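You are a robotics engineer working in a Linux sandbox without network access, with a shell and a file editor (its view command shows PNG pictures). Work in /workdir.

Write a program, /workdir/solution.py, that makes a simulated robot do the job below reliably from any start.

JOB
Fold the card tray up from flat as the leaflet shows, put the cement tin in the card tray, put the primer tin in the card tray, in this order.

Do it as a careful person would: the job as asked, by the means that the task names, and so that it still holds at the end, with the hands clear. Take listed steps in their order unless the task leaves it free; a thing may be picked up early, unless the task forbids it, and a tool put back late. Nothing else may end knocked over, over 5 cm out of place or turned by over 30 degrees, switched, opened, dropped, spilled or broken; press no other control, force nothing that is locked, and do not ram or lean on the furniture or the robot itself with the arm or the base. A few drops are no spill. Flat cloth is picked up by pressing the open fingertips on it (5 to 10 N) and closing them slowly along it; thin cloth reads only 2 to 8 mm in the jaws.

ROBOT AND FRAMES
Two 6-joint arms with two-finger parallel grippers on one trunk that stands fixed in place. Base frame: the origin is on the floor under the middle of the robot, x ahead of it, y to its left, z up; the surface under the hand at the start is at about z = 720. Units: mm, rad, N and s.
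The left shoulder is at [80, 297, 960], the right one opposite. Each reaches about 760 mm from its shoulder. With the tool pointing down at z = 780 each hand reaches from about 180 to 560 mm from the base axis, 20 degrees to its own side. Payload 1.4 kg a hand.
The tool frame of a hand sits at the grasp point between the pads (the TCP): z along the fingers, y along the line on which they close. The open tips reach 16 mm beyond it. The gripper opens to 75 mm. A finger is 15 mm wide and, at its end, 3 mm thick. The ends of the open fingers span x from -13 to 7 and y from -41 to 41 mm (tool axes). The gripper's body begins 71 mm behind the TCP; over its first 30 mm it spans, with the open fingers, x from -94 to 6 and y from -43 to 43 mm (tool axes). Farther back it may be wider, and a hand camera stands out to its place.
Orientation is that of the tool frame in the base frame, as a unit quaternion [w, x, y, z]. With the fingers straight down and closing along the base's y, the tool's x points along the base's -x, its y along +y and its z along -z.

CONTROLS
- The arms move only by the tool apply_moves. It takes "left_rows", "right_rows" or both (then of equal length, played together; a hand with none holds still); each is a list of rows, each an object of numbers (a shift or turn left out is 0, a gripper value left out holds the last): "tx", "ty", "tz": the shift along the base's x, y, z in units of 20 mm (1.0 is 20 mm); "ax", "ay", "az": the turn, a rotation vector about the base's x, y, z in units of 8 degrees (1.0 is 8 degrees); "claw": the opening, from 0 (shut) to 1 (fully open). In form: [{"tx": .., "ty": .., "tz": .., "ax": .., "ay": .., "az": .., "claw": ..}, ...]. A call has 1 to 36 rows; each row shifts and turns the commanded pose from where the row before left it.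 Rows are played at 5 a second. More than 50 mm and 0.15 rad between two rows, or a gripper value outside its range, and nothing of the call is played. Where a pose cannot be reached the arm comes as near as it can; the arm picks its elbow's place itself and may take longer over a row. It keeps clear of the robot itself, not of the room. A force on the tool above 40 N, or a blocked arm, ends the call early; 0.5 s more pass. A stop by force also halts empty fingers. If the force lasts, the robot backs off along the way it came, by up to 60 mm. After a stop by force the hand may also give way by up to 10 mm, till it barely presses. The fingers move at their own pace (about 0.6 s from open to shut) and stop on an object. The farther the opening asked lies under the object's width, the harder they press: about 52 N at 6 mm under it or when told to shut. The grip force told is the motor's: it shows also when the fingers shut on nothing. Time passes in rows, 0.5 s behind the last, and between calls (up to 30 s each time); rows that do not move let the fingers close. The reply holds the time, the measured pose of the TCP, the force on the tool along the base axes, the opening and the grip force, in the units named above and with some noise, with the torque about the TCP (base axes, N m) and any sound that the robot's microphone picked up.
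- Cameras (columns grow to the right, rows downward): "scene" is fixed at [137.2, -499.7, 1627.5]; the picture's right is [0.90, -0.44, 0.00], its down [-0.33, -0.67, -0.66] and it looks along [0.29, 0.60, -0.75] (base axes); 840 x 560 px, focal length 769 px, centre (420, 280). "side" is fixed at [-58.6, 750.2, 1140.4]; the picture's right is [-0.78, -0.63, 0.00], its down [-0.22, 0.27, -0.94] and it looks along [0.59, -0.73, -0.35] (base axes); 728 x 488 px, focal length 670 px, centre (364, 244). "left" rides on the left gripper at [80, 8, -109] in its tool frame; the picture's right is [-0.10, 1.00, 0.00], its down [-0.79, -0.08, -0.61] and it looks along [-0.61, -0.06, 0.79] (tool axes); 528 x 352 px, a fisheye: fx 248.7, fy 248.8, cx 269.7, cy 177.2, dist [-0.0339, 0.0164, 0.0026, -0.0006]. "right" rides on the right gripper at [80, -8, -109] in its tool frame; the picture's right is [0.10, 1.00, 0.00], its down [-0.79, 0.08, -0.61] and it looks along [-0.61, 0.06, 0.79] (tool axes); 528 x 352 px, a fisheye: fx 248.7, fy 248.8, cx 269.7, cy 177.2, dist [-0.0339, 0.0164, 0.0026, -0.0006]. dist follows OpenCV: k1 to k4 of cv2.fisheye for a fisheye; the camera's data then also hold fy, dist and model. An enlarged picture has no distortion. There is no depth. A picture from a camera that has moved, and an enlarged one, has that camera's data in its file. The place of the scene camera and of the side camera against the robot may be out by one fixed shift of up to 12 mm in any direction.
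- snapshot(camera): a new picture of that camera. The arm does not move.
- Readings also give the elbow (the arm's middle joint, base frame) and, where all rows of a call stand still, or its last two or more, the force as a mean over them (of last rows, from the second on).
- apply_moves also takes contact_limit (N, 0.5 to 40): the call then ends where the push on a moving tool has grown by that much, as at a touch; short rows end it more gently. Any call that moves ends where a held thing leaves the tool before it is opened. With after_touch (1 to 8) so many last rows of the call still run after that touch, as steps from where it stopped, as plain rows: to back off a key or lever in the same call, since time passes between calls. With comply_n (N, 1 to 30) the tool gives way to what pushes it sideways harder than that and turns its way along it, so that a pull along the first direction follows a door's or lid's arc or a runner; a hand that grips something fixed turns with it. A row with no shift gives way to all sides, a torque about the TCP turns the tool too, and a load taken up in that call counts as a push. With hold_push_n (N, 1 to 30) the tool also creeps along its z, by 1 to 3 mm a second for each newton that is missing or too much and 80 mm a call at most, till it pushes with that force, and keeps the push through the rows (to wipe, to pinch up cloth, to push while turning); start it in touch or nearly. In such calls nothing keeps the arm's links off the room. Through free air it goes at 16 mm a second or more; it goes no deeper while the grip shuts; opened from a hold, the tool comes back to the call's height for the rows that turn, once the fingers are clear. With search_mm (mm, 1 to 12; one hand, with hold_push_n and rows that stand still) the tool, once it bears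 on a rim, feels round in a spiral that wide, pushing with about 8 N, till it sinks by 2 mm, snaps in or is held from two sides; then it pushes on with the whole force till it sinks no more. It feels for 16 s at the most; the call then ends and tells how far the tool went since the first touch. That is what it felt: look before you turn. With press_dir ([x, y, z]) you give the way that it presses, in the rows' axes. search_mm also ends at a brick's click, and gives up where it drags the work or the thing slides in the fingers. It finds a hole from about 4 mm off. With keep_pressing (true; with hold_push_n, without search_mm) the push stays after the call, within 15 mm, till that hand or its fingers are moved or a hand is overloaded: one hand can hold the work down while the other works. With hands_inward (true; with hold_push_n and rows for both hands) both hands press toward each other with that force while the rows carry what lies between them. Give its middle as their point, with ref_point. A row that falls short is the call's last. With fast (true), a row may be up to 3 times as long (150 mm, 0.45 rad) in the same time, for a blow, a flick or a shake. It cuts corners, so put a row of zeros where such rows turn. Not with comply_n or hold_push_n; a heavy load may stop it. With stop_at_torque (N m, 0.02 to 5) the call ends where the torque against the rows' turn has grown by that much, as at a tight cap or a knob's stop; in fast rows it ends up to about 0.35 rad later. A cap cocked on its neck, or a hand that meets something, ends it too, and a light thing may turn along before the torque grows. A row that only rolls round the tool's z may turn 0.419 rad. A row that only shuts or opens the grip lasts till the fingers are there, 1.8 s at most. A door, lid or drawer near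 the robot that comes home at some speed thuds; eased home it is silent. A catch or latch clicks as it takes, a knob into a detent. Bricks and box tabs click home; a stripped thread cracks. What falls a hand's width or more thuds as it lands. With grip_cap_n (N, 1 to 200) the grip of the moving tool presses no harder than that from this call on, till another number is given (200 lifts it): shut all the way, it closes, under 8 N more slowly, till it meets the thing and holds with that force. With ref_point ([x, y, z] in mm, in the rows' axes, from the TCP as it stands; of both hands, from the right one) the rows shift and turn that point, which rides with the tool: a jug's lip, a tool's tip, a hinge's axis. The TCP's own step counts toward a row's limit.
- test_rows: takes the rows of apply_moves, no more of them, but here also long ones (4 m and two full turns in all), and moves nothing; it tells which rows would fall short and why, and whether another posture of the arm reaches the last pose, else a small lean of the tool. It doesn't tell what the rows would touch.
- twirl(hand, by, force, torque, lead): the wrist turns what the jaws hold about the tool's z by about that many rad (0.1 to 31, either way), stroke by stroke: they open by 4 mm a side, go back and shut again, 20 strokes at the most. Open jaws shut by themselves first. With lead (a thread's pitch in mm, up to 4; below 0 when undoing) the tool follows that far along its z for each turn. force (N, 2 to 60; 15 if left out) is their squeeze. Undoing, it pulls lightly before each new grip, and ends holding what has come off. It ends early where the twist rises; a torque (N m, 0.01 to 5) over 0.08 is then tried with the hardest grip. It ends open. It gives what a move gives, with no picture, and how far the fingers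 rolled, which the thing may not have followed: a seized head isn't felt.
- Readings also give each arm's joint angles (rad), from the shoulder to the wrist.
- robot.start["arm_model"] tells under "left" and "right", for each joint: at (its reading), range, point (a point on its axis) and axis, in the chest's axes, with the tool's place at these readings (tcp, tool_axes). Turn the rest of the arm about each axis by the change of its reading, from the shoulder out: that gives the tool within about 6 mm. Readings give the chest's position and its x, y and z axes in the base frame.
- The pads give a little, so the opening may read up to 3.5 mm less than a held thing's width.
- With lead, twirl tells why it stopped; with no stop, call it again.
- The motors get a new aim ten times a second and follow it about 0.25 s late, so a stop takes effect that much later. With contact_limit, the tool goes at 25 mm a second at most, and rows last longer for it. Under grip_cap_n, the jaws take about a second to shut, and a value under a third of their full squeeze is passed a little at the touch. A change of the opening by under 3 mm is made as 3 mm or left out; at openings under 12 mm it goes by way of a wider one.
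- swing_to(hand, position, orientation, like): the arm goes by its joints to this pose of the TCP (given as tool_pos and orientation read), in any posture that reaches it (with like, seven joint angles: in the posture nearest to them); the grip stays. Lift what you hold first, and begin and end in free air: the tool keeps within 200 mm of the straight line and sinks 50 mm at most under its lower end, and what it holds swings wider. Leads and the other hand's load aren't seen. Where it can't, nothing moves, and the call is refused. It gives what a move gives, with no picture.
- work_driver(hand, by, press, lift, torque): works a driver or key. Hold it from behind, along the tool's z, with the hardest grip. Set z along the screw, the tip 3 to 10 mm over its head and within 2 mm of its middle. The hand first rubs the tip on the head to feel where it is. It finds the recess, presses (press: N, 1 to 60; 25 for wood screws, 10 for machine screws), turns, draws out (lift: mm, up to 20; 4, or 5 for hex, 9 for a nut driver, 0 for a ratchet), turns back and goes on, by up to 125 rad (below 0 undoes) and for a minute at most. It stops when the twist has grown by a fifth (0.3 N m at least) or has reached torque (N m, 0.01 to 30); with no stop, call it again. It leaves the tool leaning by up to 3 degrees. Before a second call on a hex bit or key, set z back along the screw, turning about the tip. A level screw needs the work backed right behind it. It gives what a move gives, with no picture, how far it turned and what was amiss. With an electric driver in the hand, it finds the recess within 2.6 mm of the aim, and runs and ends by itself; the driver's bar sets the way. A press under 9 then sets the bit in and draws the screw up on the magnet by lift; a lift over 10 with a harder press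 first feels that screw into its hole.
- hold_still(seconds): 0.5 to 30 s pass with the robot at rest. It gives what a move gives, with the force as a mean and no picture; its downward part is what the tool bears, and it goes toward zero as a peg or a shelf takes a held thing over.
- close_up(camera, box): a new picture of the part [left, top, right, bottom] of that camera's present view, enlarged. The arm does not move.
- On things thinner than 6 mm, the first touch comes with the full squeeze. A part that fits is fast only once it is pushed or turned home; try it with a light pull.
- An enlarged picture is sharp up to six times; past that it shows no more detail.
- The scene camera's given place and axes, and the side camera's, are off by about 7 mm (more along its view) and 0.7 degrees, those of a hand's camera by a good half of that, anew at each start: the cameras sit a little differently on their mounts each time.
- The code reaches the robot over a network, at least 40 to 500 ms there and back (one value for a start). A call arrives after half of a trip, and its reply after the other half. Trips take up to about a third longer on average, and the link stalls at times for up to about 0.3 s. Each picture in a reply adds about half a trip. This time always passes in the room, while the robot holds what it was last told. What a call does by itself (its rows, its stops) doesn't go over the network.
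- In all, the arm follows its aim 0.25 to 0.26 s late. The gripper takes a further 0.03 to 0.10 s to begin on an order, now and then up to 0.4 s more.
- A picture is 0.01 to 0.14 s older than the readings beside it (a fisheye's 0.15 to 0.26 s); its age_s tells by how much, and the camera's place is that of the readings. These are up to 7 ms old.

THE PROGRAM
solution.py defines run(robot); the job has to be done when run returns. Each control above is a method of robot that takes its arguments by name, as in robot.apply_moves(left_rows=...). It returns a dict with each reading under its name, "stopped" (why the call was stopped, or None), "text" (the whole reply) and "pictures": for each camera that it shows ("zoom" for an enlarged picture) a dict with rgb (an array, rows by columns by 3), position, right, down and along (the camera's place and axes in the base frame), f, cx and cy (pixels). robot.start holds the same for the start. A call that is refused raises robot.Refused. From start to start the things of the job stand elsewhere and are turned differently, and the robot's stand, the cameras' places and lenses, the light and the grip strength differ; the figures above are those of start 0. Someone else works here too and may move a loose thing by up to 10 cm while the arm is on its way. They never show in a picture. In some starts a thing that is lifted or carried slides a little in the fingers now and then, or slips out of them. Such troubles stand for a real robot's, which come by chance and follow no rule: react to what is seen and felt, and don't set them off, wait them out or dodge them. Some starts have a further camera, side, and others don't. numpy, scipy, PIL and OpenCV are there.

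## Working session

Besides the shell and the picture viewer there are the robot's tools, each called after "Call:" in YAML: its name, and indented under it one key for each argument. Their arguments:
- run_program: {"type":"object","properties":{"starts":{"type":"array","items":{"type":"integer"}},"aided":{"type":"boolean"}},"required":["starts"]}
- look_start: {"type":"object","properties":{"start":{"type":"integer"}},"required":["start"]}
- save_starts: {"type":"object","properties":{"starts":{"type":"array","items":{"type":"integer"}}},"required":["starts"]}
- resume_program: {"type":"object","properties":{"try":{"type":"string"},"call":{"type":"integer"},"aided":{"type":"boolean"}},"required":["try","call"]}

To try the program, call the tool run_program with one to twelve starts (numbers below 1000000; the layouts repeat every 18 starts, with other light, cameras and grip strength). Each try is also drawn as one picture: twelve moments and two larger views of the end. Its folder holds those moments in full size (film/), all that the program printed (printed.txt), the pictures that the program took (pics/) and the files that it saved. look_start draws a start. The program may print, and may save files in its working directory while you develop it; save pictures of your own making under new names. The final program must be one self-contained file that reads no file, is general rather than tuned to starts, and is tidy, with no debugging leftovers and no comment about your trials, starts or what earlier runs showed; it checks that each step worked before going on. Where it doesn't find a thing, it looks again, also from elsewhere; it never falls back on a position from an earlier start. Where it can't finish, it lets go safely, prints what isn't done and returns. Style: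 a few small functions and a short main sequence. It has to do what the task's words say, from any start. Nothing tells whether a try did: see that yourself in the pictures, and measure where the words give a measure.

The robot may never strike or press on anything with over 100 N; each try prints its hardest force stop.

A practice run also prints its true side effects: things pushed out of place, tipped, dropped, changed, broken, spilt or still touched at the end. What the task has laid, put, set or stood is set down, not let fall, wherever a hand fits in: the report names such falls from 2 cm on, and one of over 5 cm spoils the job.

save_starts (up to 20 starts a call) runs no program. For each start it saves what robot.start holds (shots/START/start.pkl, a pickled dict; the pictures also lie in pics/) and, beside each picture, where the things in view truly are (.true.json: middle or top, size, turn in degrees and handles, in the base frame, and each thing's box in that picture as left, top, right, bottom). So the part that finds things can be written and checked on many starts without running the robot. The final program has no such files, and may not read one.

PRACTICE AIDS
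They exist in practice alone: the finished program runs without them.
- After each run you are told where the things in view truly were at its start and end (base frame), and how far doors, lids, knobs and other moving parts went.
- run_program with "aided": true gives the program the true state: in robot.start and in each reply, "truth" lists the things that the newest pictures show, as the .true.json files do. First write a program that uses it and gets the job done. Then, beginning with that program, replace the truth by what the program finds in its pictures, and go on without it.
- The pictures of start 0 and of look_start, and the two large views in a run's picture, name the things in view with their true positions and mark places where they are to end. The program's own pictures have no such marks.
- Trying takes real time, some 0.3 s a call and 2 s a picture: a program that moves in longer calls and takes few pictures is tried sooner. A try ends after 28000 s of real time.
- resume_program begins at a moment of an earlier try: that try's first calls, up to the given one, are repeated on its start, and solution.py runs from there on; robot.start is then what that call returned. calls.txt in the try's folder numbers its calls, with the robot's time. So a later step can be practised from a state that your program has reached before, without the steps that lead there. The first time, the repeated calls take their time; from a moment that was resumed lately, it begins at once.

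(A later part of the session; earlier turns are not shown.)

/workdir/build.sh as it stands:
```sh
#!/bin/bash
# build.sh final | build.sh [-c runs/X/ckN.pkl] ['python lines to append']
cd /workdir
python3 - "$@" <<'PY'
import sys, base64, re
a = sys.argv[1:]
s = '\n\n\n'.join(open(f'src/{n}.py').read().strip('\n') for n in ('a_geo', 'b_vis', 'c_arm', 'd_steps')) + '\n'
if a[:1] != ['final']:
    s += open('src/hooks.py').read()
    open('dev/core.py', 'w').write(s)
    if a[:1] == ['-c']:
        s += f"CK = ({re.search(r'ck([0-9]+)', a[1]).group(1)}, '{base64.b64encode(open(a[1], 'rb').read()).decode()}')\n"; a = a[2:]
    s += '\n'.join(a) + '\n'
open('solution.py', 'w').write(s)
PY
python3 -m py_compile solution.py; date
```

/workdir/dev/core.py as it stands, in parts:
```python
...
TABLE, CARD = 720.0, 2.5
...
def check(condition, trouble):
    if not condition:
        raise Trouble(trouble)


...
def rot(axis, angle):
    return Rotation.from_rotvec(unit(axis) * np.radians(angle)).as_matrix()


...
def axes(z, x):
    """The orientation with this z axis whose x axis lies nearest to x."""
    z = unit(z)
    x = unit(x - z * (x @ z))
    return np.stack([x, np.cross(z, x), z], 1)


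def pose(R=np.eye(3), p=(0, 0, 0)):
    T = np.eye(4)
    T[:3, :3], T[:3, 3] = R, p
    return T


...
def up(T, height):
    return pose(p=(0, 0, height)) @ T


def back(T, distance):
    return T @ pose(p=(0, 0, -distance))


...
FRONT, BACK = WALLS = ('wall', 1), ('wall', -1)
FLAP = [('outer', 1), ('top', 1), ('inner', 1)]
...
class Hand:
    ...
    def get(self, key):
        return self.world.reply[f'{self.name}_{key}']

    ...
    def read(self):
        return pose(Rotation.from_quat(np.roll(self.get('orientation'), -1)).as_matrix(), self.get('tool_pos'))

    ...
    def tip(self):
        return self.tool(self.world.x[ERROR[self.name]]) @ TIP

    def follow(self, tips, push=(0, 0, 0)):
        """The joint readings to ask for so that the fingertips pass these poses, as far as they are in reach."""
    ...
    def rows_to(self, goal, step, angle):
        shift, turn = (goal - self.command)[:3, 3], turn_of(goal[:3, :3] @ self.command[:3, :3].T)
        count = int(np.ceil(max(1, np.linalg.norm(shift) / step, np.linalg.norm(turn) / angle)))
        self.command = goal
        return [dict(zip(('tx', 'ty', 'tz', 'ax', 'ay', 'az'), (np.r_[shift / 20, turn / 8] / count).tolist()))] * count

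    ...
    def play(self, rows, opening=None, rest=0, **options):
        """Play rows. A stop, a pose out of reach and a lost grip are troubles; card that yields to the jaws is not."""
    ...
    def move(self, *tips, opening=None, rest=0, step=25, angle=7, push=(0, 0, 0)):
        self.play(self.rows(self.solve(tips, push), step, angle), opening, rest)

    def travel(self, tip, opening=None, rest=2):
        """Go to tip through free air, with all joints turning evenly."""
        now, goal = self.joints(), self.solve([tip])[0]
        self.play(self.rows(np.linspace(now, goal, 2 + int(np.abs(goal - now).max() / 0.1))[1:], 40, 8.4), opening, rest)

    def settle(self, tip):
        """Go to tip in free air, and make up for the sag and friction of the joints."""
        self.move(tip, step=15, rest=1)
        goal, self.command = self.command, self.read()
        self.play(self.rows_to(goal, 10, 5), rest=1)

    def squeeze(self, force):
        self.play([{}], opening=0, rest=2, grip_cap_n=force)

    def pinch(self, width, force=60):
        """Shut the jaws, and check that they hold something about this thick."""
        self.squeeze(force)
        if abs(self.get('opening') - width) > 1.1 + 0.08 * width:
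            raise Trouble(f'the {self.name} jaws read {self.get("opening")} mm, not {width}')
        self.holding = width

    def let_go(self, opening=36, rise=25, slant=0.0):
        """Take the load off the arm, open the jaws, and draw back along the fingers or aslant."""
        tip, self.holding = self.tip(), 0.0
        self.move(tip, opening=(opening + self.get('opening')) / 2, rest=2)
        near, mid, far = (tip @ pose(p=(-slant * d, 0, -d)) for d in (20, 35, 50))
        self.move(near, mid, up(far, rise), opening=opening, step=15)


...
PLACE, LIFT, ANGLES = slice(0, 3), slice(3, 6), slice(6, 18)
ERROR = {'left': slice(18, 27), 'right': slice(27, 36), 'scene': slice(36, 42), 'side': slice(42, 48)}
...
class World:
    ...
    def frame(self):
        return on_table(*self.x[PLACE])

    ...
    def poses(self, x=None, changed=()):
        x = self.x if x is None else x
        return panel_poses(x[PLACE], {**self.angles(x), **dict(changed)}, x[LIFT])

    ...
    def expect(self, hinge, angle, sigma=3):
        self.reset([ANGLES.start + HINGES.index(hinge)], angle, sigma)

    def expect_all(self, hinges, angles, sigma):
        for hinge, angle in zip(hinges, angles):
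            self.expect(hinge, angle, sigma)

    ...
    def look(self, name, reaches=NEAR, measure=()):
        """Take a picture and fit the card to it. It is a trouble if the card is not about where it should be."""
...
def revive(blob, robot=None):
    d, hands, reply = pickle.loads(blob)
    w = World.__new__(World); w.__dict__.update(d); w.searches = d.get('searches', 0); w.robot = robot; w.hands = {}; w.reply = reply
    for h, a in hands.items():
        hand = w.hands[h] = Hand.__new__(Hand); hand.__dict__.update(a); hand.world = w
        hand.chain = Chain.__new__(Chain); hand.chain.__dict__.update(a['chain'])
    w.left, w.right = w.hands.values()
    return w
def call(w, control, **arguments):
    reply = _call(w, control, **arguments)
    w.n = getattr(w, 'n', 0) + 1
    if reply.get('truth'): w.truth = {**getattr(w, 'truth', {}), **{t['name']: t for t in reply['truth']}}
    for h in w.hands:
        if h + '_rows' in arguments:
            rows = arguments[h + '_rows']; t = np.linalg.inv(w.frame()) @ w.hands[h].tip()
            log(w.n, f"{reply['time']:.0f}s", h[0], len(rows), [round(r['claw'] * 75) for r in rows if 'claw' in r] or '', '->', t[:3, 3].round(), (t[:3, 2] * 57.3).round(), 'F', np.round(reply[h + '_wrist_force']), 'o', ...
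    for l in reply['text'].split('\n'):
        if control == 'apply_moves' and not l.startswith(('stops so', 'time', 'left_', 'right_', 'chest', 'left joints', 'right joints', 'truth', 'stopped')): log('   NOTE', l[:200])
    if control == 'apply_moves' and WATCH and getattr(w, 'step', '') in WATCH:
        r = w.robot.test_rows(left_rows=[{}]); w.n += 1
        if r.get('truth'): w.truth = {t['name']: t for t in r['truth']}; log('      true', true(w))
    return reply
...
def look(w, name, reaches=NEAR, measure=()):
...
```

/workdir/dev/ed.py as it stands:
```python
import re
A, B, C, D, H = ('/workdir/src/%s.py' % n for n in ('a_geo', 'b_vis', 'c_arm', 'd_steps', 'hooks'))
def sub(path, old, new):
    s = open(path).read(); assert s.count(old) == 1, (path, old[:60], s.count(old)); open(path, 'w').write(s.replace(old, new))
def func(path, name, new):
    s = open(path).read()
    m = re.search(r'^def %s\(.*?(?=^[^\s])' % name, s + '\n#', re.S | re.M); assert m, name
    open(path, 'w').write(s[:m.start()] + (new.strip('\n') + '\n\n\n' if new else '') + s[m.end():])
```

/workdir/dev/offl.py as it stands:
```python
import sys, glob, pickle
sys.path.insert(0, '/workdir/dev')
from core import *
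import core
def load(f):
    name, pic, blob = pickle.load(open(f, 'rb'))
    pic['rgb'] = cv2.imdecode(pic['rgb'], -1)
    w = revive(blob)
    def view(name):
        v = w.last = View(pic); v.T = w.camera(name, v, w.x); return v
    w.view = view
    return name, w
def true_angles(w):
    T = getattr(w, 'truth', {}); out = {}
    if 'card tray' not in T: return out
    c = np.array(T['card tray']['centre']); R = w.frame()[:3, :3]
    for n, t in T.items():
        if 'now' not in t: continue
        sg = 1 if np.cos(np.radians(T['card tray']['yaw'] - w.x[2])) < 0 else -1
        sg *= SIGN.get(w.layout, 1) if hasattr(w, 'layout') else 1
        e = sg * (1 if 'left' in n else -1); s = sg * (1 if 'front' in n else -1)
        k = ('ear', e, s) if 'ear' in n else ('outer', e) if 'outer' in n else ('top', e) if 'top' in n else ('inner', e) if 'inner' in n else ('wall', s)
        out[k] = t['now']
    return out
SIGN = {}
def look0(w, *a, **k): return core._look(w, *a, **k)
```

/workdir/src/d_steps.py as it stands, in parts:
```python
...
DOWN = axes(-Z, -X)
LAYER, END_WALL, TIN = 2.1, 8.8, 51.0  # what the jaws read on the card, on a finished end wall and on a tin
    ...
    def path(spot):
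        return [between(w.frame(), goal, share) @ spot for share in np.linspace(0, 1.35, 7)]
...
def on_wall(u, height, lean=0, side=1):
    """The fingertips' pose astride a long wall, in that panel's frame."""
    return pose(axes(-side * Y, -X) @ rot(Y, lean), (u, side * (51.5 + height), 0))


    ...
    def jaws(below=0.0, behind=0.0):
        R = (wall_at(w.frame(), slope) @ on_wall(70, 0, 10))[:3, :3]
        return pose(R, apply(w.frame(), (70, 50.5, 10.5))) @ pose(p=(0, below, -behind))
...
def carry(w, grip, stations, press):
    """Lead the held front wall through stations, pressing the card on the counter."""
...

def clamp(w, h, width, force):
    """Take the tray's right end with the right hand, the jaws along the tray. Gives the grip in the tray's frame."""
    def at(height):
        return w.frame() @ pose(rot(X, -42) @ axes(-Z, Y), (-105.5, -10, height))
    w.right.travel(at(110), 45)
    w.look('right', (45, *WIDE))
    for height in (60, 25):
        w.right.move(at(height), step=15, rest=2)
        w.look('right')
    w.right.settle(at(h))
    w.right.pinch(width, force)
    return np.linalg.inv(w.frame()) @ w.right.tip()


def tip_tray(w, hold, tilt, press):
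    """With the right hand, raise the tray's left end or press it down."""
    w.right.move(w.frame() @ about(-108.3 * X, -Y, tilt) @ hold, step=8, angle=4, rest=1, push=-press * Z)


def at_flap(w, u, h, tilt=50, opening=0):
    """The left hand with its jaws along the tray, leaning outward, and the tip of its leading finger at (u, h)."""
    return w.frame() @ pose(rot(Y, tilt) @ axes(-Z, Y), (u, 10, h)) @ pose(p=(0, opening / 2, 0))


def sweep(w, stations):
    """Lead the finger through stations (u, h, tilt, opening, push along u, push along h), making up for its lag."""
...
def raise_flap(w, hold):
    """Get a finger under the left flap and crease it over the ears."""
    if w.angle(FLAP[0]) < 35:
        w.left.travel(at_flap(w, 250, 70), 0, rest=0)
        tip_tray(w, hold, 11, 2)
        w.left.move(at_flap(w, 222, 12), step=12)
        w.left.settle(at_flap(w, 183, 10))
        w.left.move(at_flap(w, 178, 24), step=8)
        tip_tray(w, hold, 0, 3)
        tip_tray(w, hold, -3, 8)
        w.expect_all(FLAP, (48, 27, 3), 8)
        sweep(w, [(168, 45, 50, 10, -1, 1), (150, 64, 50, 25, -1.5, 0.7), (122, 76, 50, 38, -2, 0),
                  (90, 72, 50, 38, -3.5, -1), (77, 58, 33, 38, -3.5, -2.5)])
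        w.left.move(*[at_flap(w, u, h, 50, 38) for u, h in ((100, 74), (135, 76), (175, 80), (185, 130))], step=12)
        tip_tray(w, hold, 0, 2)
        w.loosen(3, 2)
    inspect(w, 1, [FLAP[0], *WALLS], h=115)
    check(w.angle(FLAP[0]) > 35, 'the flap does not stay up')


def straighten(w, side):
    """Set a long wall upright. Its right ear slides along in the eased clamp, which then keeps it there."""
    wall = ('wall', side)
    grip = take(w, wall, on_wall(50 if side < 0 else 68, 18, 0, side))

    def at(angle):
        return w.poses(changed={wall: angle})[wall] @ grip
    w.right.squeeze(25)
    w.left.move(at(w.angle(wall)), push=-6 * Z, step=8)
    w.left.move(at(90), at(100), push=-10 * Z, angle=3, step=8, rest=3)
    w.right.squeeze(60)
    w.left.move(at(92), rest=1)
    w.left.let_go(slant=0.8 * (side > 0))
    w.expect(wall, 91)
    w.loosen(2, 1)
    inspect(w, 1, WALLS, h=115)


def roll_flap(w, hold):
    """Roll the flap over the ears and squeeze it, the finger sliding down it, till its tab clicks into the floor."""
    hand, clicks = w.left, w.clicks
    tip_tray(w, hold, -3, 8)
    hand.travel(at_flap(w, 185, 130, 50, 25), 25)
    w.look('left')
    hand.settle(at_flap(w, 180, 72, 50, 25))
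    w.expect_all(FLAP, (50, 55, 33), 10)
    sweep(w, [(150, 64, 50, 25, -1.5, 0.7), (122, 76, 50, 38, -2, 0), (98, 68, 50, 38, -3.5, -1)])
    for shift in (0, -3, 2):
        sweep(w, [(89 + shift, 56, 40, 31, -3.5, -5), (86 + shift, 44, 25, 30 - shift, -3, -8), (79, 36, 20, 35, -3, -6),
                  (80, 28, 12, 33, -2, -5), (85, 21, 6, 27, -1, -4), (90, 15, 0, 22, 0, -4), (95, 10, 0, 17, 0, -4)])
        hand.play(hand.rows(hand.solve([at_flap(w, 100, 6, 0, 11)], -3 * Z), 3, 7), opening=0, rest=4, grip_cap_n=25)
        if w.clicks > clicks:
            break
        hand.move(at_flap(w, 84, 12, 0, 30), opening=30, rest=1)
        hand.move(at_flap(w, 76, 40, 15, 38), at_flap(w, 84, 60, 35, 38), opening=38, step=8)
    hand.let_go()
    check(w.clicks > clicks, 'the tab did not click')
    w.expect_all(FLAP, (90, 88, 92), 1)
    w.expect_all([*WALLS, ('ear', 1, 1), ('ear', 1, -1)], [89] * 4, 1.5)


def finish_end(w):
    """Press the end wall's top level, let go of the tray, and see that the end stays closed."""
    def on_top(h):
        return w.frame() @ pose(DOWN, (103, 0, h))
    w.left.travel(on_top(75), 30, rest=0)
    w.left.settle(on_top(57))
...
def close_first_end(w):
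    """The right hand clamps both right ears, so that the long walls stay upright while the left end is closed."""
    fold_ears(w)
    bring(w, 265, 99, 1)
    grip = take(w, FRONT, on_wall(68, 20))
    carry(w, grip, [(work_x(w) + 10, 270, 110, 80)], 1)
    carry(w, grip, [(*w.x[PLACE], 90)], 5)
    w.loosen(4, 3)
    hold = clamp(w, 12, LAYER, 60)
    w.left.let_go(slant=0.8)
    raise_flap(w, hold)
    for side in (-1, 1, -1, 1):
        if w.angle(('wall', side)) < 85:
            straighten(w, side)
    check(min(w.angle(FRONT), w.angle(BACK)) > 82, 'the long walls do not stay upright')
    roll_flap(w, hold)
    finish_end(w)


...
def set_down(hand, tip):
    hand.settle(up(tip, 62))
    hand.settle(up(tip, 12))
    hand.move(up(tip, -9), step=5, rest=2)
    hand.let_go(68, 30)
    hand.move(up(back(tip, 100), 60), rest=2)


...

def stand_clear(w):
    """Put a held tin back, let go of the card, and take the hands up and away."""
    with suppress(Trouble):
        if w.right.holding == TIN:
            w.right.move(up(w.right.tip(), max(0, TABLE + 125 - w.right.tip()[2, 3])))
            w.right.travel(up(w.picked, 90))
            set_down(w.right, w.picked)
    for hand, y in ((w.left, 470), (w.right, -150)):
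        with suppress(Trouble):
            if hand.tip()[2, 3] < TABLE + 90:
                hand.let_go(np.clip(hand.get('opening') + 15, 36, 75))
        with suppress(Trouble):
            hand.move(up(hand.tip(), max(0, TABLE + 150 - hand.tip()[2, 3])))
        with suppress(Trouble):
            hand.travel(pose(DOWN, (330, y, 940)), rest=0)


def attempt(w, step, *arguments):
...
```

```bash
cd /workdir
python3 - <<'E'
import sys; sys.path.insert(0,'dev')
from ed import *
func(D, 'roll_flap', '''
def roll_flap(w, hold):
    """Roll the flap over the ears, and squeeze it till its tab has passed over the floor and clicks into the slot."""
    def astride(h, opening, press=0):
        hand.move(at_flap(w, 110.5 - opening, h, 0, opening), opening=opening, step=5, rest=2, push=-press * Z)
    hand, clicks = w.left, w.clicks
    tip_tray(w, hold, -3, 8)
    hand.travel(at_flap(w, 185, 130, 50, 25), 25)
    w.look('left')
    hand.settle(at_flap(w, 180, 72, 50, 25))
    w.expect_all(FLAP, (50, 55, 33), 10)
    sweep(w, [(150, 64, 50, 25, -1.5, 0.7), (122, 76, 50, 38, -2, 0), (98, 68, 50, 38, -3.5, -1),
              (89, 56, 40, 31, -3.5, -5), (87, 44, 25, 27, -3, -8), (74, 38, 18, 40, -3, -4), (72, 22, 6, 40, -2, -2)])
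    hand.play([{}], grip_cap_n=200)
    for opening in (34, 26, 20, 13.5):
        astride(15, opening)
    astride(7, 10, 5)
    for _ in range(3):
        if w.clicks > clicks:
            break
        astride(36, 15)
        hand.squeeze(18)
        hand.move(at_flap(w, 101.5, 10, 0, 9), step=4, rest=2, push=-18 * Z)
    hand.let_go()
    check(w.clicks > clicks, 'the tab did not click')
    w.expect_all(FLAP, (90, 88, 92), 1)
    w.expect_all([*WALLS, ('ear', 1, 1), ('ear', 1, -1)], [89] * 4, 1.5)
''')
sub(D, "carry(w, grip, [(*w.x[PLACE], 90)], 5)", "carry(w, grip, [(*w.x[PLACE], 89)], 11)")
sub(D, "hold = clamp(w, 12, LAYER, 60)", "hold = clamp(w, 7, LAYER, 60, 3)")
sub(D, "def clamp(w, h, width, force):", "def clamp(w, h, width, force, press=0):")
sub(D, '''    w.right.settle(at(h))
''', '''    w.right.settle(at(h + 4))
    w.right.move(at(h), push=-press * Z, step=4)
''')
sub(D, "w.left.move(at(90), at(100), push", "w.left.move(at(90), at(98), push")
sub(D, "w.left.move(at(92), rest=1)", "w.left.move(at(90), rest=1)")
sub(D, "w.expect(wall, 91)", "w.expect(wall, 89)")
func(D, 'stand_clear', '''
def stand_clear(w):
    """Put a held tin back, let go of the card, and take the hands up and away."""
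    with suppress(Trouble):
        if w.right.holding == TIN:
            w.right.rise(TABLE + 125)
            w.right.travel(up(w.picked, 90))
            set_down(w.right, w.picked)
    for hand, y in ((w.left, 470), (w.right, -150)):
        hand.holding = 0.0
        with suppress(Trouble):
            hand.play(hand.rows_to(hand.read(), 15, 5), np.clip(hand.get('opening') + 15, 36, 75), rest=3)
        with suppress(Trouble):
            hand.rise(TABLE + 150)
        with suppress(Trouble):
            hand.travel(pose(DOWN, (330, y, 940)), rest=0)
''')
sub(C, '''    def squeeze(self''', '''    def rise(self, height):
        """Draw back a little along the fingers and go up to this height, as well as the arm can."""
        if self.tip()[2, 3] < height:
            goal = back(self.read(), 20)
            self.play(self.rows_to(goal, 10, 5) + self.rows_to(up(goal, height - self.tip()[2, 3]), 20, 5), rest=1)

    def squeeze(self''')
sub(C, "self.play([{}], opening=0, rest=2, grip_cap_n=force)", "self.play([{}], opening=0, rest=2, grip_cap_n=force)")
E
./build.sh -c runs/053_start9/ck7.pkl 'WATCH=("close_first_end","close_second_end"); ONCE=True'
```

```text
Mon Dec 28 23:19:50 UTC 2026
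```

Call:
resume_program:
  try: "053_start9"
  call: 132
  aided: true

```text
start 9: the program ran to its end; ended at 303 s after 36 calls; force stops 0; side effects: sales tray is still touched; sales tray right front ear is still touched; sales tray right back ear is still touched; picture: runs/054_start9/film.png
truly, at the start (base frame, mm): card tray middle [387.0, 292.0, 721.0], turned 64.0 degrees; cement tin middle [475.0, -94.0, 764.0], turned 95.0 degrees; card tray inside top [384.0, 294.0, 723.0], turned 64.0 degrees; primer tin middle [375.0, -104.0, 764.0], turned 95.0 degrees; card tray back wall middle [319.0, 324.0, 721.0], turned to -0.0 degrees (shut 90.0, open 0.0); card tray front wall middle [456.0, 259.0, 721.0], turned to -0.0 degrees (shut 90.0, open 0.0); card tray right back ear middle [375.0, 438.0, 721.0], turned to 0.0 degrees (shut 90.0, open 0.0); card tray left back ear middle [266.0, 209.0, 721.0], turned to 0.0 degrees (shut 90.0, open 0.0); card tray right outer wall middle [444.0, 411.0, 721.0], turned to 0.0 degrees (shut 90.0, open 0.0); card tray left outer wall middle [330.0, 172.0, 721.0], turned to 0.0 degrees (shut 90.0, open 0.0); blue t-shirt middle [464.0, -406.0, 765.0], its own corners (two of the hem, then the upper outer ends) [[563.0, -450.0, 722.0], [530.0, -431.0, 721.0], [560.0, -366.0, 750.0], [561.0, -381.0, 724.0]], the middle of its top edge [405.0, -384.0, 798.0], 12% lying open; card tray right wall top middle [456.0, 436.0, 721.0], turned to -0.0 degrees (shut 90.0, open 0.0); card tray left wall top middle [318.0, 148.0, 721.0], turned to -0.0 degrees (shut 90.0, open 0.0); card tray right front ear middle [509.0, 375.0, 721.0], turned to 0.0 degrees (shut 90.0, open 0.0); card tray left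 front ear middle [400.0, 145.0, 721.0], turned to 0.0 degrees (shut 90.0, open 0.0); card tray right inner wall middle [468.0, 460.0, 721.0], turned to -0.0 degrees (shut 90.0, open 0.0)
truly, at the end (base frame, mm): card tray middle [402.0, 269.0, 721.0], turned -71.0 degrees; cement tin middle [475.0, -94.0, 764.0], turned 95.0 degrees; card tray inside top [406.0, 270.0, 723.0], turned -71.0 degrees; primer tin middle [375.0, -104.0, 764.0], turned 95.0 degrees; card tray right front ear middle [408.0, 160.0, 745.0], turned to 89.7 degrees (shut 90.0, open 0.0); card tray right outer wall middle [445.0, 144.0, 721.0], turned to 0.0 degrees (shut 90.0, open 0.0); card tray right back ear middle [470.0, 181.0, 749.0], turned to 89.8 degrees (shut 90.0, open 0.0); card tray right wall top middle [454.0, 118.0, 722.0], turned to 0.0 degrees (shut 90.0, open 0.0); card tray right inner wall middle [462.0, 93.0, 722.0], turned to 0.0 degrees (shut 90.0, open 0.0); card tray left front ear middle [338.0, 362.0, 745.0], turned to 79.3 degrees (shut 90.0, open 0.0); card tray front wall middle [353.0, 252.0, 746.0], turned to 88.7 degrees (shut 90.0, open 0.0); card tray back wall middle [457.0, 288.0, 745.0], turned to 74.5 degrees (shut 90.0, open 0.0); card tray left back ear middle [401.0, 383.0, 749.0], turned to 80.8 degrees (shut 90.0, open 0.0); card tray left outer wall middle [359.0, 394.0, 722.0], turned to 0.9 degrees (shut 90.0, open 0.0); card tray left wall top middle [350.0, 420.0, 722.0], turned to 0.1 degrees (shut 90.0, open 0.0); card tray left inner wall middle [342.0, 445.0, 723.0], turned to 0.0 degrees (shut 90.0, open 0.0)
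truly, parts that move: card tray back wall turns from 90 (shut) to 0 (open) degrees: -0 at the start, -0 to 139.2 on the way, 74.5 at the end; card tray front wall turns from 90 (shut) to 0 (open) degrees: -0 at the start, -0 to 124.7 on the way, 88.7 at the end; card tray right back ear turns from 90 (shut) to 0 (open) degrees: 0 at the start, -6.5 to 152.5 on the way, 89.8 at the end; card tray left back ear turns from 90 (shut) to 0 (open) degrees: 0 at the start, -3.5 to 153.5 on the way, 80.8 at the end; card tray right outer wall turns from 90 (shut) to 0 (open) degrees: 0 at the start, -0.2 to 3.6 on the way, 0 at the end; card tray left outer wall turns from 90 (shut) to 0 (open) degrees: 0 at the start, -1.7 to 1.7 on the way, 0.9 at the end; card tray right wall top turns from 90 (shut) to 0 (open) degrees: -0 at the start, -0 to -0 on the way, 0 at the end; card tray left wall top turns from 90 (shut) to 0 (open) degrees: -0 at the start, -0 to 0.1 on the way, 0.1 at the end
the left hand cannot reach [321. 504. 790.]
close_first_end FAILED call 168 303s
```

```bash
cd /workdir && python3 dev/wl.py 054_start9 142 170
```

```text
142 l 68,59,20 F-1,0,1 o2.0 | 401,251 -82 t0 w64/74 le79/80 re81/80
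144 l 75,60,23 F0,-1,1 o2.0 | 405,268 -71 t2 w77/74 le79/80 re81/80
146 l 71,55,19 F-1,-2,9 o2.0 | 402,269 -71 t0 w88/74 le79/80 re81/80
148 r -106,-9,112 F-2,-4,1 o45.0 | 402,269 -71 t0 w88/74 le79/80 re81/80
150 LOOK r 0.99 0.3 [403.4 268.3 107.6] w+=87 w-=73 e++=81 e+-=83 e-+=83 e--=84 | 402,269 -71 t0 w88/74 le79/80 re81/80
151 r -106,-12,64 F0,0,-1 o45.0 | 402,269 -71 t0 w88/74 le79/80 re81/80
153 LOOK r 0.97 0.2 [403.4 267.9 106.9] w+=87 w-=74 e++=81 e+-=82 e-+=83 e--=84 | 402,269 -71 t0 w88/74 le79/80 re81/80
154 r -105,-12,30 F0,0,1 o45.0 | 402,269 -71 t0 w88/74 le79/80 re81/80
156 LOOK r 0.90 0.2 [402.9 267.5 106.8] w+=87 w-=74 e++=80 e+-=82 e-+=83 e--=84 | 402,269 -71 t0 w88/74 le79/80 re81/80
157 r -106,-12,14 F1,0,0 o45.0 | 402,269 -71 t0 w88/74 le79/80 re81/80
159 r -105,-10,11 F0,0,0 o45.0 | 402,269 -71 t0 w88/74 le79/80 re81/80
161 r -107,-7,5 F-2,-2,4 o44.8 | 402,269 -71 t0 w88/74 le79/80 re81/80
163 r -105,-7,5 F-2,-3,4 o2.0 | 402,269 -71 t0 w88/74 le79/80 re89/89
165 l 65,51,19 F1,1,-1 o19.2 | 402,269 -71 t0 w88/74 le79/80 re89/89
167 l 105,54,92 F0,-1,-2 o36.0 | 402,269 -71 t0 w88/74 le79/80 re89/89
```

```bash
cd /workdir && cat > dev/t_reach.py <<'E'
import sys; sys.path.insert(0,'dev')
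from offl import *
w = revive(open('runs/053_start9/ck7.pkl','rb').read())
print(w.x[ERROR['left']], w.x[ERROR['right']])
w.x[ERROR['left']]=0; w.x[ERROR['right']]=0
def marg(h, tips):
    q=np.array(h.follow(tips))
    if len(q)<len(tips): return f' -{len(q)}- '
    m=np.degrees(np.minimum(q-h.chain.limits[:,0], h.chain.limits[:,1]-q).min(0))
    return f'J{m.argmin()+1}/{m.min():02.0f}'
sets = dict(
 flap=lambda: marg(w.left,[at_flap(w,*a) for a in ((250,70),(222,12),(183,10),(122,76),(185,130),(90,72))]),
 flap2=lambda: marg(w.left,[at_flap(w,*a) for a in ((222,50),(222,12),(183,10),(122,76),(175,110),(90,72))]),
 roll=lambda: marg(w.left,[at_flap(w,*a) for a in ((89,56,40,31),(72,22,6,40),(100,7,0,10))]),
 clamp=lambda: marg(w.right,[w.frame() @ pose(rot(X, -42) @ axes(-Z, Y), (-105.5, -10, h)) for h in (110,60,7)]),
 A=lambda: marg(w.left,[back(w.poses(changed={BACK:a})[BACK]@on_wall(50,18,0,-1),d) for a,d in ((74,65),(74,0),(98,0),(90,60))]),
 B=lambda: marg(w.left,[back(w.poses(changed={FRONT:a})[FRONT]@on_wall(68,18,0,1),d) for a,d in ((64,65),(64,0),(98,0),(90,60))]))
turns=range(95,126,5)
for n,f in sets.items():
    print(n, list(turns))
    for x,y in ((380,270),(405,240),(405,270),(430,240),(430,270)):
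        s=[]
        for t in turns: w.x[:3]=x,y,t; s.append(f())
        print(' ',x,y,*s)
E
python3 dev/t_reach.py
```

```text
[ 0.1 -0.3  1.4 -2.5 -1.5 -0.1  1.4  3.8  2.5] [0. 0. 0. 0. 0. 0. 0. 0. 0.]
flap [95, 100, 105, 110, 115, 120, 125]
  380 270  -0-   -0-   -0-  J4/08 J4/14 J4/20 J4/25
  405 240  -0-   -0-  J4/07 J4/14 J4/21 J4/27 J4/33
  405 270  -0-   -0-   -0-  J4/07 J4/14 J4/21 J4/27
  430 240  -0-   -0-  J4/05 J4/13 J4/21 J4/28 J4/35
  430 270  -0-   -0-   -0-  J4/06 J4/14 J4/21 J4/28
flap2 [95, 100, 105, 110, 115, 120, 125]
  380 270  -0-  J4/03 J4/10 J4/17 J4/22 J4/28 J4/33
  405 240  -0-  J4/08 J4/15 J4/23 J4/29 J4/35 J5/38
  405 270  -0-   -0-  J4/08 J4/16 J4/23 J4/29 J4/35
  430 240  -0-  J4/05 J4/14 J4/22 J4/30 J4/37 J5/38
  430 270  -0-   -0-  J4/06 J4/15 J4/22 J4/30 J4/37
roll [95, 100, 105, 110, 115, 120, 125]
  380 270 J4/32 J4/38 J4/43 J4/49 J5/49 J5/48 J3/42
  405 240 J4/35 J4/42 J4/48 J5/48 J5/48 J3/47 J3/41
  405 270 J4/30 J4/36 J4/42 J4/48 J5/48 J5/48 J3/47
  430 240 J4/32 J4/39 J4/46 J5/48 J5/48 J5/48 J3/46
  430 270 J4/27 J4/33 J4/40 J4/47 J5/48 J5/48 J5/48
clamp [95, 100, 105, 110, 115, 120, 125]
  380 270 J4/48 J2/53 J2/53 J2/53 J2/52 J2/51 J2/50
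  405 240 J4/55 J2/56 J2/56 J2/55 J2/55 J2/53 J2/52
  405 270 J4/47 J2/49 J2/50 J2/49 J2/49 J2/47 J3/45
  430 240 J2/52 J2/53 J2/52 J2/52 J2/51 J2/50 J2/48
  430 270 J3/39 J3/42 J3/43 J3/42 J3/40 J3/36 J3/29
A [95, 100, 105, 110, 115, 120, 125]
  380 270 J4/14 J4/16 J4/17 J4/19 J6/15 J6/10 J6/05
  405 240 J4/10 J4/12 J4/14 J6/14 J6/09 J6/04  -2- 
  405 270 J4/09 J4/11 J4/13 J4/15 J6/14 J6/09 J6/04
  430 240 J4/02 J4/05 J4/08 J4/11 J6/09 J6/04  -2- 
  430 270  -0-  J4/04 J4/06 J4/09 J4/12 J6/09 J6/03
B [95, 100, 105, 110, 115, 120, 125]
  380 270 J3/09 J3/07 J3/05 J3/03 J3/03  -0-   -0- 
  405 240 J3/12 J3/10 J3/08 J6/06  -0-   -0-   -0- 
  405 270 J3/14 J3/11 J3/09 J3/08 J6/05  -0-   -0- 
  430 240 J3/17 J3/15 J3/13 J6/06  -0-   -0-   -0- 
  430 270 J3/19 J3/16 J3/14 J3/13 J6/05  -0-   -0- 
```

```bash
cd /workdir && python3 - <<'E'
import sys; sys.path.insert(0,'dev')
from ed import *
sub(D, "w.left.travel(at_flap(w, 250, 70), 0, rest=0)", "w.left.travel(at_flap(w, 238, 60, 40), 0, rest=0)")
sub(D, "w.left.move(*[at_flap(w, u, h, 50, 38) for u, h in ((100, 74), (135, 76), (175, 80), (185, 130))], step=12)",
       "w.left.move(*[at_flap(w, *spot, 38) for spot in ((100, 74, 50), (135, 76, 50), (175, 80, 45), (180, 120, 35))], step=12)")
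sub(D, "hand.travel(at_flap(w, 185, 130, 50, 25), 25)", "hand.travel(at_flap(w, 180, 120, 40, 25), 25)")
sub(D, "hand.settle(at_flap(w, 180, 72, 50, 25))", "hand.settle(at_flap(w, 178, 72, 47, 25))")
E
./build.sh -c runs/053_start9/ck7.pkl 'WATCH=("close_first_end","close_second_end"); ONCE=True'
```

```text
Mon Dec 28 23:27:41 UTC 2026
```

Call:
resume_program:
  try: "053_start9"
  call: 132
  aided: true

```text
start 9: the program ran to its end; ended at 579 s after 307 calls; force stops 0; side effects: sales tray left side is still touched; sales tray left inner is still touched; picture: runs/055_start9/film.png
truly, at the start (base frame, mm): card tray middle [387.0, 292.0, 721.0], turned 64.0 degrees; cement tin middle [475.0, -94.0, 764.0], turned 95.0 degrees; card tray inside top [384.0, 294.0, 723.0], turned 64.0 degrees; primer tin middle [375.0, -104.0, 764.0], turned 95.0 degrees; card tray back wall middle [319.0, 324.0, 721.0], turned to -0.0 degrees (shut 90.0, open 0.0); card tray front wall middle [456.0, 259.0, 721.0], turned to -0.0 degrees (shut 90.0, open 0.0); card tray right back ear middle [375.0, 438.0, 721.0], turned to 0.0 degrees (shut 90.0, open 0.0); card tray left back ear middle [266.0, 209.0, 721.0], turned to 0.0 degrees (shut 90.0, open 0.0); card tray right outer wall middle [444.0, 411.0, 721.0], turned to 0.0 degrees (shut 90.0, open 0.0); card tray left outer wall middle [330.0, 172.0, 721.0], turned to 0.0 degrees (shut 90.0, open 0.0); blue t-shirt middle [464.0, -406.0, 765.0], its own corners (two of the hem, then the upper outer ends) [[563.0, -450.0, 722.0], [530.0, -431.0, 721.0], [560.0, -366.0, 750.0], [561.0, -381.0, 724.0]], the middle of its top edge [405.0, -384.0, 798.0], 12% lying open; card tray right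 wall top middle [456.0, 436.0, 721.0], turned to -0.0 degrees (shut 90.0, open 0.0); card tray left wall top middle [318.0, 148.0, 721.0], turned to -0.0 degrees (shut 90.0, open 0.0); card tray right front ear middle [509.0, 375.0, 721.0], turned to 0.0 degrees (shut 90.0, open 0.0); card tray left front ear middle [400.0, 145.0, 721.0], turned to 0.0 degrees (shut 90.0, open 0.0); card tray right inner wall middle [468.0, 460.0, 721.0], turned to -0.0 degrees (shut 90.0, open 0.0)
truly, at the end (base frame, mm): card tray middle [397.0, 273.0, 722.0], turned 112.0 degrees; cement tin middle [475.0, -94.0, 764.0], turned 95.0 degrees; card tray inside top [393.0, 271.0, 724.0], turned 112.0 degrees; primer tin middle [375.0, -104.0, 764.0], turned 95.0 degrees; card tray left inner wall middle [435.0, 179.0, 747.0], turned to 88.5 degrees (shut 90.0, open 0.0); card tray left outer wall middle [437.0, 173.0, 747.0], turned to 90.0 degrees (shut 90.0, open 0.0); card tray left wall top middle [436.0, 176.0, 771.0], turned to 92.2 degrees (shut 90.0, open 0.0); card tray left back ear middle [408.0, 164.0, 746.0], turned to 89.5 degrees (shut 90.0, open 0.0); card tray left front ear middle [464.0, 187.0, 746.0], turned to 89.5 degrees (shut 90.0, open 0.0); card tray right inner wall middle [355.0, 378.0, 769.0], turned to 64.9 degrees (shut 90.0, open 0.0); card tray right wall top middle [346.0, 400.0, 763.0], turned to 54.8 degrees (shut 90.0, open 0.0); card tray right back ear middle [329.0, 361.0, 745.0], turned to 85.4 degrees (shut 90.0, open 0.0); card tray right outer wall middle [351.0, 387.0, 740.0], turned to 52.0 degrees (shut 90.0, open 0.0); card tray right front ear middle [385.0, 383.0, 744.0], turned to 86.0 degrees (shut 90.0, open 0.0); card tray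 back wall middle [349.0, 254.0, 746.0], turned to 88.8 degrees (shut 90.0, open 0.0); card tray front wall middle [445.0, 292.0, 746.0], turned to 89.5 degrees (shut 90.0, open 0.0)
truly, parts that move: card tray back wall turns from 90 (shut) to 0 (open) degrees: -0 at the start, -0 to 89.7 on the way, 88.8 at the end; card tray front wall turns from 90 (shut) to 0 (open) degrees: -0 at the start, -0 to 90.3 on the way, 89.5 at the end; card tray right back ear turns from 90 (shut) to 0 (open) degrees: 0 at the start, 0 to 92.1 on the way, 85.4 at the end; card tray left back ear turns from 90 (shut) to 0 (open) degrees: 0 at the start, 0 to 97.9 on the way, 89.5 at the end; card tray right outer wall turns from 90 (shut) to 0 (open) degrees: 0 at the start, 0 to 90.6 on the way, 52 at the end; card tray left outer wall turns from 90 (shut) to 0 (open) degrees: 0 at the start, 0 to 90.6 on the way, 90 at the end; card tray right wall top turns from 90 (shut) to 0 (open) degrees: -0 at the start, -0 to 99.7 on the way, 54.8 at the end; card tray left wall top turns from 90 (shut) to 0 (open) degrees: -0 at the start, -0 to 99.7 on the way, 92.2 at the end
close_first_end ok call 321 444s
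turn_round ok call 332 467s
the tab did not click
close_second_end FAILED call 439 579s
```

```bash
cd /workdir && f() { python3 dev/wl.py $1 $2 $3 | sed -E 's/ [lr]e[0-9\/]+//g; s/\| [0-9]+,[0-9]+ [0-9-]+//; s/ e\+\+.*\|?( t[0-9])/\1/'; }; f 055_start9 213 305; echo; f 055_start9 394 436 | sed 's/ F[89][0-9]\/9[0-9]\/8[0-9] F/ F/'
```

```text
213 r -101,-4,6 F1,1,4 o2.2  t0 w89/74 F47/29/0
215 l 50,-55,18 F-1,0,7 o2.0  t0 w89/74 F47/29/0
217 l 53,-46,21 F4,3,13 o7.0  t1 w90/81 F47/29/0
219 r -101,-4,7 F0,0,4 o2.2  t1 w90/82 F47/29/0
221 l 53,-45,21 F0,2,4 o3.4  t1 w90/82 F47/29/0
223 l 53,-44,21 F-1,0,0 o19.4  t1 w90/82 F47/29/0
225 l 53,-43,91 F-4,-1,-1 o36.4  t1 w90/82 F47/29/0
227 l 128,2,112 F2,0,-1 o75.0  t1 w90/82 F47/29/0
229 LOOK l 0.88 0.7 [402.8 269.3 112.4] w+=89 w-=82 t1 w90/82 F47/29/0
230 l 49,-61,82 F-1,0,-1 o40.0  t1 w90/82 F47/29/0
232 LOOK l 0.87 0.2 [401.7 268.8 112.1] w+=89 w-=83 t1 w90/82 F47/29/0
233 l 49,-55,30 F5,1,-1 o40.0  t1 w90/82 F47/29/0
235 l 49,-53,21 F0,0,1 o40.0  t1 w90/82 F47/29/0
237 l 50,-52,18 F-1,-1,0 o40.0  t1 w90/82 F47/29/0
239 l 50,-51,18 F0,0,0 o2.0  t1 w90/82 F47/29/0
241 r -103,-2,7 F1,1,4 o2.4  t1 w90/82 F47/29/0
243 l 52,-52,17 F-4,-1,8 o2.0  t1 w90/81 F47/29/0
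245 l 52,-46,19 F3,2,13 o3.6  t2 w90/89 F46/29/0
247 r -102,-2,7 F-1,0,4 o2.2  t2 w90/89 F46/29/0
249 l 51,-49,18 F-3,0,1 o2.0  t1 w90/89 F46/29/0
251 l 50,-48,16 F-1,-1,0 o19.2  t1 w90/89 F46/29/0
253 l 50,-45,86 F0,0,-2 o36.0  t1 w89/89 F46/29/0
255 l 129,0,111 F1,0,1 o75.0  t1 w89/89 F46/29/0
257 LOOK l 0.95 0.7 [399.5 269.5 111.9] w+=90 w-=92 t1 w89/89 F46/29/0
258 r -101,-2,3 F0,-2,10 o2.2  t0 w89/89 F46/29/0
260 l 189,11,109 F0,1,0 o25.2  t0 w89/89 F46/29/0
262 LOOK l 0.94 0.2 [397.5 268.9 111.4] w+=91 w-=90 t0 w89/89 F46/29/0
263 l 185,12,61 F1,0,1 o25.2  t0 w89/89 F46/29/0
265 l 188,10,63 F-1,-2,0 o25.2  t0 w89/89 F46/29/0
267 l 156,10,60 F0,1,0 o25.2  t0 w89/89 F48/29/0
269 l 133,12,57 F-1,2,0 o38.0  t0 w89/89 F68/30/0
271 l 107,12,53 F0,2,-1 o38.0  t0 w89/89 F87/35/0
273 l 98,11,45 F0,2,3 o31.2  t0 w90/89 F90/59/7
275 l 98,11,33 F1,2,3 o27.4  t0 w90/89 F90/99/9
277 l 92,10,32 F-1,1,3 o40.4  t0 w90/89 F90/96/6
279 l 91,9,24 F0,-1,2 o40.4  t0 w90/89 F90/99/21
281 l 91,9,24 F-1,0,2 o40.4  t0 w90/89 F90/99/21
283 l 92,9,20 F-1,0,4 o34.8  t0 w90/89 F90/99/34
285 l 97,8,18 F0,-1,3 o25.8  t0 w90/89 F88/98/51
287 l 99,7,18 F1,-1,4 o20.4  t0 w90/89 F89/98/57
289 l 100,8,18 F-2,2,4 o16.6  t0 w90/89 F89/86/76
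291 l 101,7,18 F-2,2,14 o15.0  t0 w90/89 F89/80/86
293 l 107,8,32 F-1,0,-1 o14.8  t0 w89/88 F89/69/108
295 l 107,8,32 F-2,1,0 o8.4  t0 w89/88 F90/68/111
297 l 109,9,27 F-3,0,31 o8.8
   NOTE heard: click  t0 w89/88 F90/80/100
299 l 110,12,24 F1,0,-2 o22.8  t0 w89/88 F89/80/98
301 l 109,10,98 F0,0,-1 o35.8  t0 w89/88 F89/80/98
303 l 103,0,73 F3,1,-1 o29.8  t0 w89/88 F89/80/98
305 l 103,-2,58 F2,0,1 o29.8  t0 w89/88 F89/80/98

394 l 133,12,57 F0,1,-1 o37.8  t0 w89/88 F70/31/0
396 l 108,12,54 F-2,0,0 o37.8  t0 w89/88 F89/36/0
398 l 100,11,44 F0,4,2 o31.0  t0 w89/88 F90/72/7
400 l 99,10,35 F0,3,4 o27.2  t0 w89/88 F90/99/12
402 l 92,10,31 F-1,2,2 o40.2  t0 w89/88 F90/98/8
404 l 91,9,25 F0,0,2 o40.2  t0 w89/88 F90/99/22
406 l 91,9,25 F0,0,2 o40.2  t0 w89/88 F90/99/22
408 l 94,9,20 F0,1,3 o34.2  t0 w89/88 F90/99/36
410 l 98,9,19 F0,0,3 o26.2  t0 w89/88 F90/99/49
412 l 102,9,19 F-2,0,1 o19.0  t0 w89/88 F89/88/73
414 l 105,10,19 F-1,0,1 o14.0 stopped in row 3 (left hand): the held thing left  t1 w89/88 F89/70/106
416 l 107,9,19 F0,0,0 o12.8 stopped in row 3 (left hand): the held thing left  t1 w89/88 F89/70/106
418 l 104,12,32 F0,1,-2 o14.6  t1 w89/88 F89/70/107
420 l 106,11,33 F0,2,1 o8.6  t0 w89/88 F90/68/111
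422 l 108,12,28 F-3,0,31 o8.6  t0 w89/88 F90/70/109
424 l 106,9,30 F1,2,-2 o15.0  t2 w89/88 F88/74/94
426 l 108,9,30 F0,2,0 o8.6  t2 w89/88 F90/69/110
428 l 108,10,19 F-3,0,25 o8.6  t0 w89/88 F90/71/108
430 l 106,10,29 F2,2,-4 o15.0  t2 w89/88 F88/73/95
432 l 108,9,31 F0,1,0 o8.6  t2 w89/88 F90/69/110
434 l 108,10,19 F-2,0,26 o8.6  t0 w89/88 F90/71/108
436 l 109,14,16 F0,-1,0 o22.6  t0 w89/88 F89/70/104
```

```bash
cd /workdir
python3 - <<'E'
import sys; sys.path.insert(0,'dev')
from ed import *
func(D, 'roll_flap', '''
def roll_flap(w, hold):
    """Roll the flap over the ears, and squeeze it till its tab has slid over the floor and clicks into the slot."""
    def astride(gap, press):
        hand.move(at_flap(w, 110.5 - gap, 10, 0, gap), step=5, rest=1, push=-press * Z)
    hand, clicks = w.left, w.clicks
    tip_tray(w, hold, -3, 8)
    hand.travel(at_flap(w, 180, 120, 40, 25), 25)
    w.look('left')
    hand.settle(at_flap(w, 178, 72, 47, 25))
    w.expect_all(FLAP, (50, 55, 33), 10)
    sweep(w, [(150, 64, 50, 25, -1.5, 0.7), (122, 76, 50, 38, -2, 0), (98, 68, 50, 38, -3.5, -1),
              (89, 56, 40, 31, -3.5, -5), (87, 44, 25, 27, -3, -8), (74, 38, 18, 40, -3, -4),
              (73, 21, 6, 38, -2, -3), (80, 15, 0, 31, 0, -4), (86, 11, 0, 25, 0, -4)])
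    for gap in (8, 7, 6, 5):
        astride(18, 0)
        hand.jaws(gap + 3.5)
        astride(10, 11)
        hand.jaws(gap)
        if w.clicks > clicks:
            break
        hand.jaws(17)
        astride(17, -6)
    hand.let_go()
    check(w.clicks > clicks, 'the tab did not click')
    w.expect_all(FLAP, (90, 88, 92), 1)
    w.expect_all([*WALLS, ('ear', 1, 1), ('ear', 1, -1)], [89] * 4, 1.5)
''')
sub(C, '''    def squeeze(self, force):
        self.play([{}], opening=0, rest=2, grip_cap_n=force)
''', '''    def jaws(self, opening, force=200):
        self.play([{}], opening, rest=2, grip_cap_n=force)
''')
sub(C, "self.squeeze(force)", "self.jaws(0, force)")
sub(D, "w.right.squeeze(25)", "w.right.jaws(0, 25)")
sub(D, "w.right.squeeze(60)", "w.right.jaws(0, 60)")
sub(H, "reply[h + '_opening'], (reply", "f\"{reply[h + '_opening']}g{reply[h + '_gripper_force']:.0f}\", (reply")
E
cat >> dev/wl.py <<'E'
E
cat > dev/f.sh <<'E'
#!/bin/bash
python3 /workdir/dev/wl.py $1 $2 $3 | sed -E 's/ [lr]e[0-9\/]+//g; s/\| [0-9]+,[0-9]+ [0-9-]+//; s/ e\+\+.*\|?( t[0-9])/\1/; s/ F[89][0-9]\/9[0-9]\/8[0-9] F/ F/; s/stopped in row.*left  /STOP /'
E
chmod +x dev/f.sh; ./build.sh -c runs/053_start9/ck7.pkl 'WATCH=("close_first_end","close_second_end"); ONCE=True'
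```

```text
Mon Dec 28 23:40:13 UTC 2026
```

Call:
resume_program:
  try: "053_start9"
  call: 132
  aided: true

```text
start 9: the program ran to its end; ended at 684 s after 389 calls; force stops 0; side effects: none; picture: runs/056_start9/film.png
truly, at the start (base frame, mm): card tray middle [387.0, 292.0, 721.0], turned 64.0 degrees; cement tin middle [475.0, -94.0, 764.0], turned 95.0 degrees; card tray inside top [384.0, 294.0, 723.0], turned 64.0 degrees; primer tin middle [375.0, -104.0, 764.0], turned 95.0 degrees; card tray back wall middle [319.0, 324.0, 721.0], turned to -0.0 degrees (shut 90.0, open 0.0); card tray front wall middle [456.0, 259.0, 721.0], turned to -0.0 degrees (shut 90.0, open 0.0); card tray right back ear middle [375.0, 438.0, 721.0], turned to 0.0 degrees (shut 90.0, open 0.0); card tray left back ear middle [266.0, 209.0, 721.0], turned to 0.0 degrees (shut 90.0, open 0.0); card tray right outer wall middle [444.0, 411.0, 721.0], turned to 0.0 degrees (shut 90.0, open 0.0); card tray left outer wall middle [330.0, 172.0, 721.0], turned to 0.0 degrees (shut 90.0, open 0.0); blue t-shirt middle [464.0, -406.0, 765.0], its own corners (two of the hem, then the upper outer ends) [[563.0, -450.0, 722.0], [530.0, -431.0, 721.0], [560.0, -366.0, 750.0], [561.0, -381.0, 724.0]], the middle of its top edge [405.0, -384.0, 798.0], 12% lying open; card tray right wall top middle [456.0, 436.0, 721.0], turned to -0.0 degrees (shut 90.0, open 0.0); card tray left wall top middle [318.0, 148.0, 721.0], turned to -0.0 degrees (shut 90.0, open 0.0); card tray right front ear middle [509.0, 375.0, 721.0], turned to 0.0 degrees (shut 90.0, open 0.0); card tray left front ear middle [400.0, 145.0, 721.0], turned to 0.0 degrees (shut 90.0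, open 0.0); card tray right inner wall middle [468.0, 460.0, 721.0], turned to -0.0 degrees (shut 90.0, open 0.0)
truly, at the end (base frame, mm): card tray middle [356.0, 194.0, 721.0], turned 101.0 degrees; cement tin middle [352.0, 221.0, 758.0], turned 131.0 degrees; card tray inside top [352.0, 193.0, 723.0], turned 101.0 degrees; primer tin middle [366.0, 136.0, 758.0], turned 121.0 degrees; card tray right wall top middle [336.0, 297.0, 769.0], turned to 92.5 degrees (shut 90.0, open 0.0); tin board middle [425.0, -99.0, 724.0], turned 95.0 degrees; card tray right outer wall middle [335.0, 301.0, 746.0], turned to 89.4 degrees (shut 90.0, open 0.0); card tray right front ear middle [365.0, 303.0, 744.0], turned to 89.4 degrees (shut 90.0, open 0.0); card tray right inner wall middle [337.0, 294.0, 746.0], turned to 86.7 degrees (shut 90.0, open 0.0); card tray right back ear middle [307.0, 291.0, 744.0], turned to 89.4 degrees (shut 90.0, open 0.0); card tray left wall top middle [377.0, 91.0, 769.0], turned to 91.5 degrees (shut 90.0, open 0.0); card tray left back ear middle [348.0, 85.0, 744.0], turned to 89.4 degrees (shut 90.0, open 0.0); card tray left outer wall middle [377.0, 88.0, 746.0], turned to 89.4 degrees (shut 90.0, open 0.0); card tray left inner wall middle [376.0, 95.0, 746.0], turned to 87.6 degrees (shut 90.0, open 0.0); card tray left front ear middle [406.0, 97.0, 744.0], turned to 89.4 degrees (shut 90.0, open 0.0); card tray front wall middle [407.0, 204.0, 746.0], turned to 89.7 degrees (shut 90.0, open 0.0)
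truly, parts that move: card tray back wall turns from 90 (shut) to 0 (open) degrees: -0 at the start, -0 to 90.2 on the way, 89.4 at the end; card tray front wall turns from 90 (shut) to 0 (open) degrees: -0 at the start, -0 to 90.7 on the way, 89.7 at the end; card tray right back ear turns from 90 (shut) to 0 (open) degrees: 0 at the start, 0 to 92 on the way, 89.4 at the end; card tray left back ear turns from 90 (shut) to 0 (open) degrees: 0 at the start, 0 to 97.4 on the way, 89.4 at the end; card tray right outer wall turns from 90 (shut) to 0 (open) degrees: 0 at the start, 0 to 90.6 on the way, 89.4 at the end; card tray left outer wall turns from 90 (shut) to 0 (open) degrees: 0 at the start, 0 to 90.7 on the way, 89.4 at the end; card tray right wall top turns from 90 (shut) to 0 (open) degrees: -0 at the start, -0 to 99.7 on the way, 92.5 at the end; card tray left wall top turns from 90 (shut) to 0 (open) degrees: -0 at the start, -0 to 99.3 on the way, 91.5 at the end
close_first_end ok call 327 444s
turn_round ok call 338 467s
close_second_end ok call 458 582s
put_tin cement 30 ok call 494 644s
put_tin primer -52 ok call 517 678s
```

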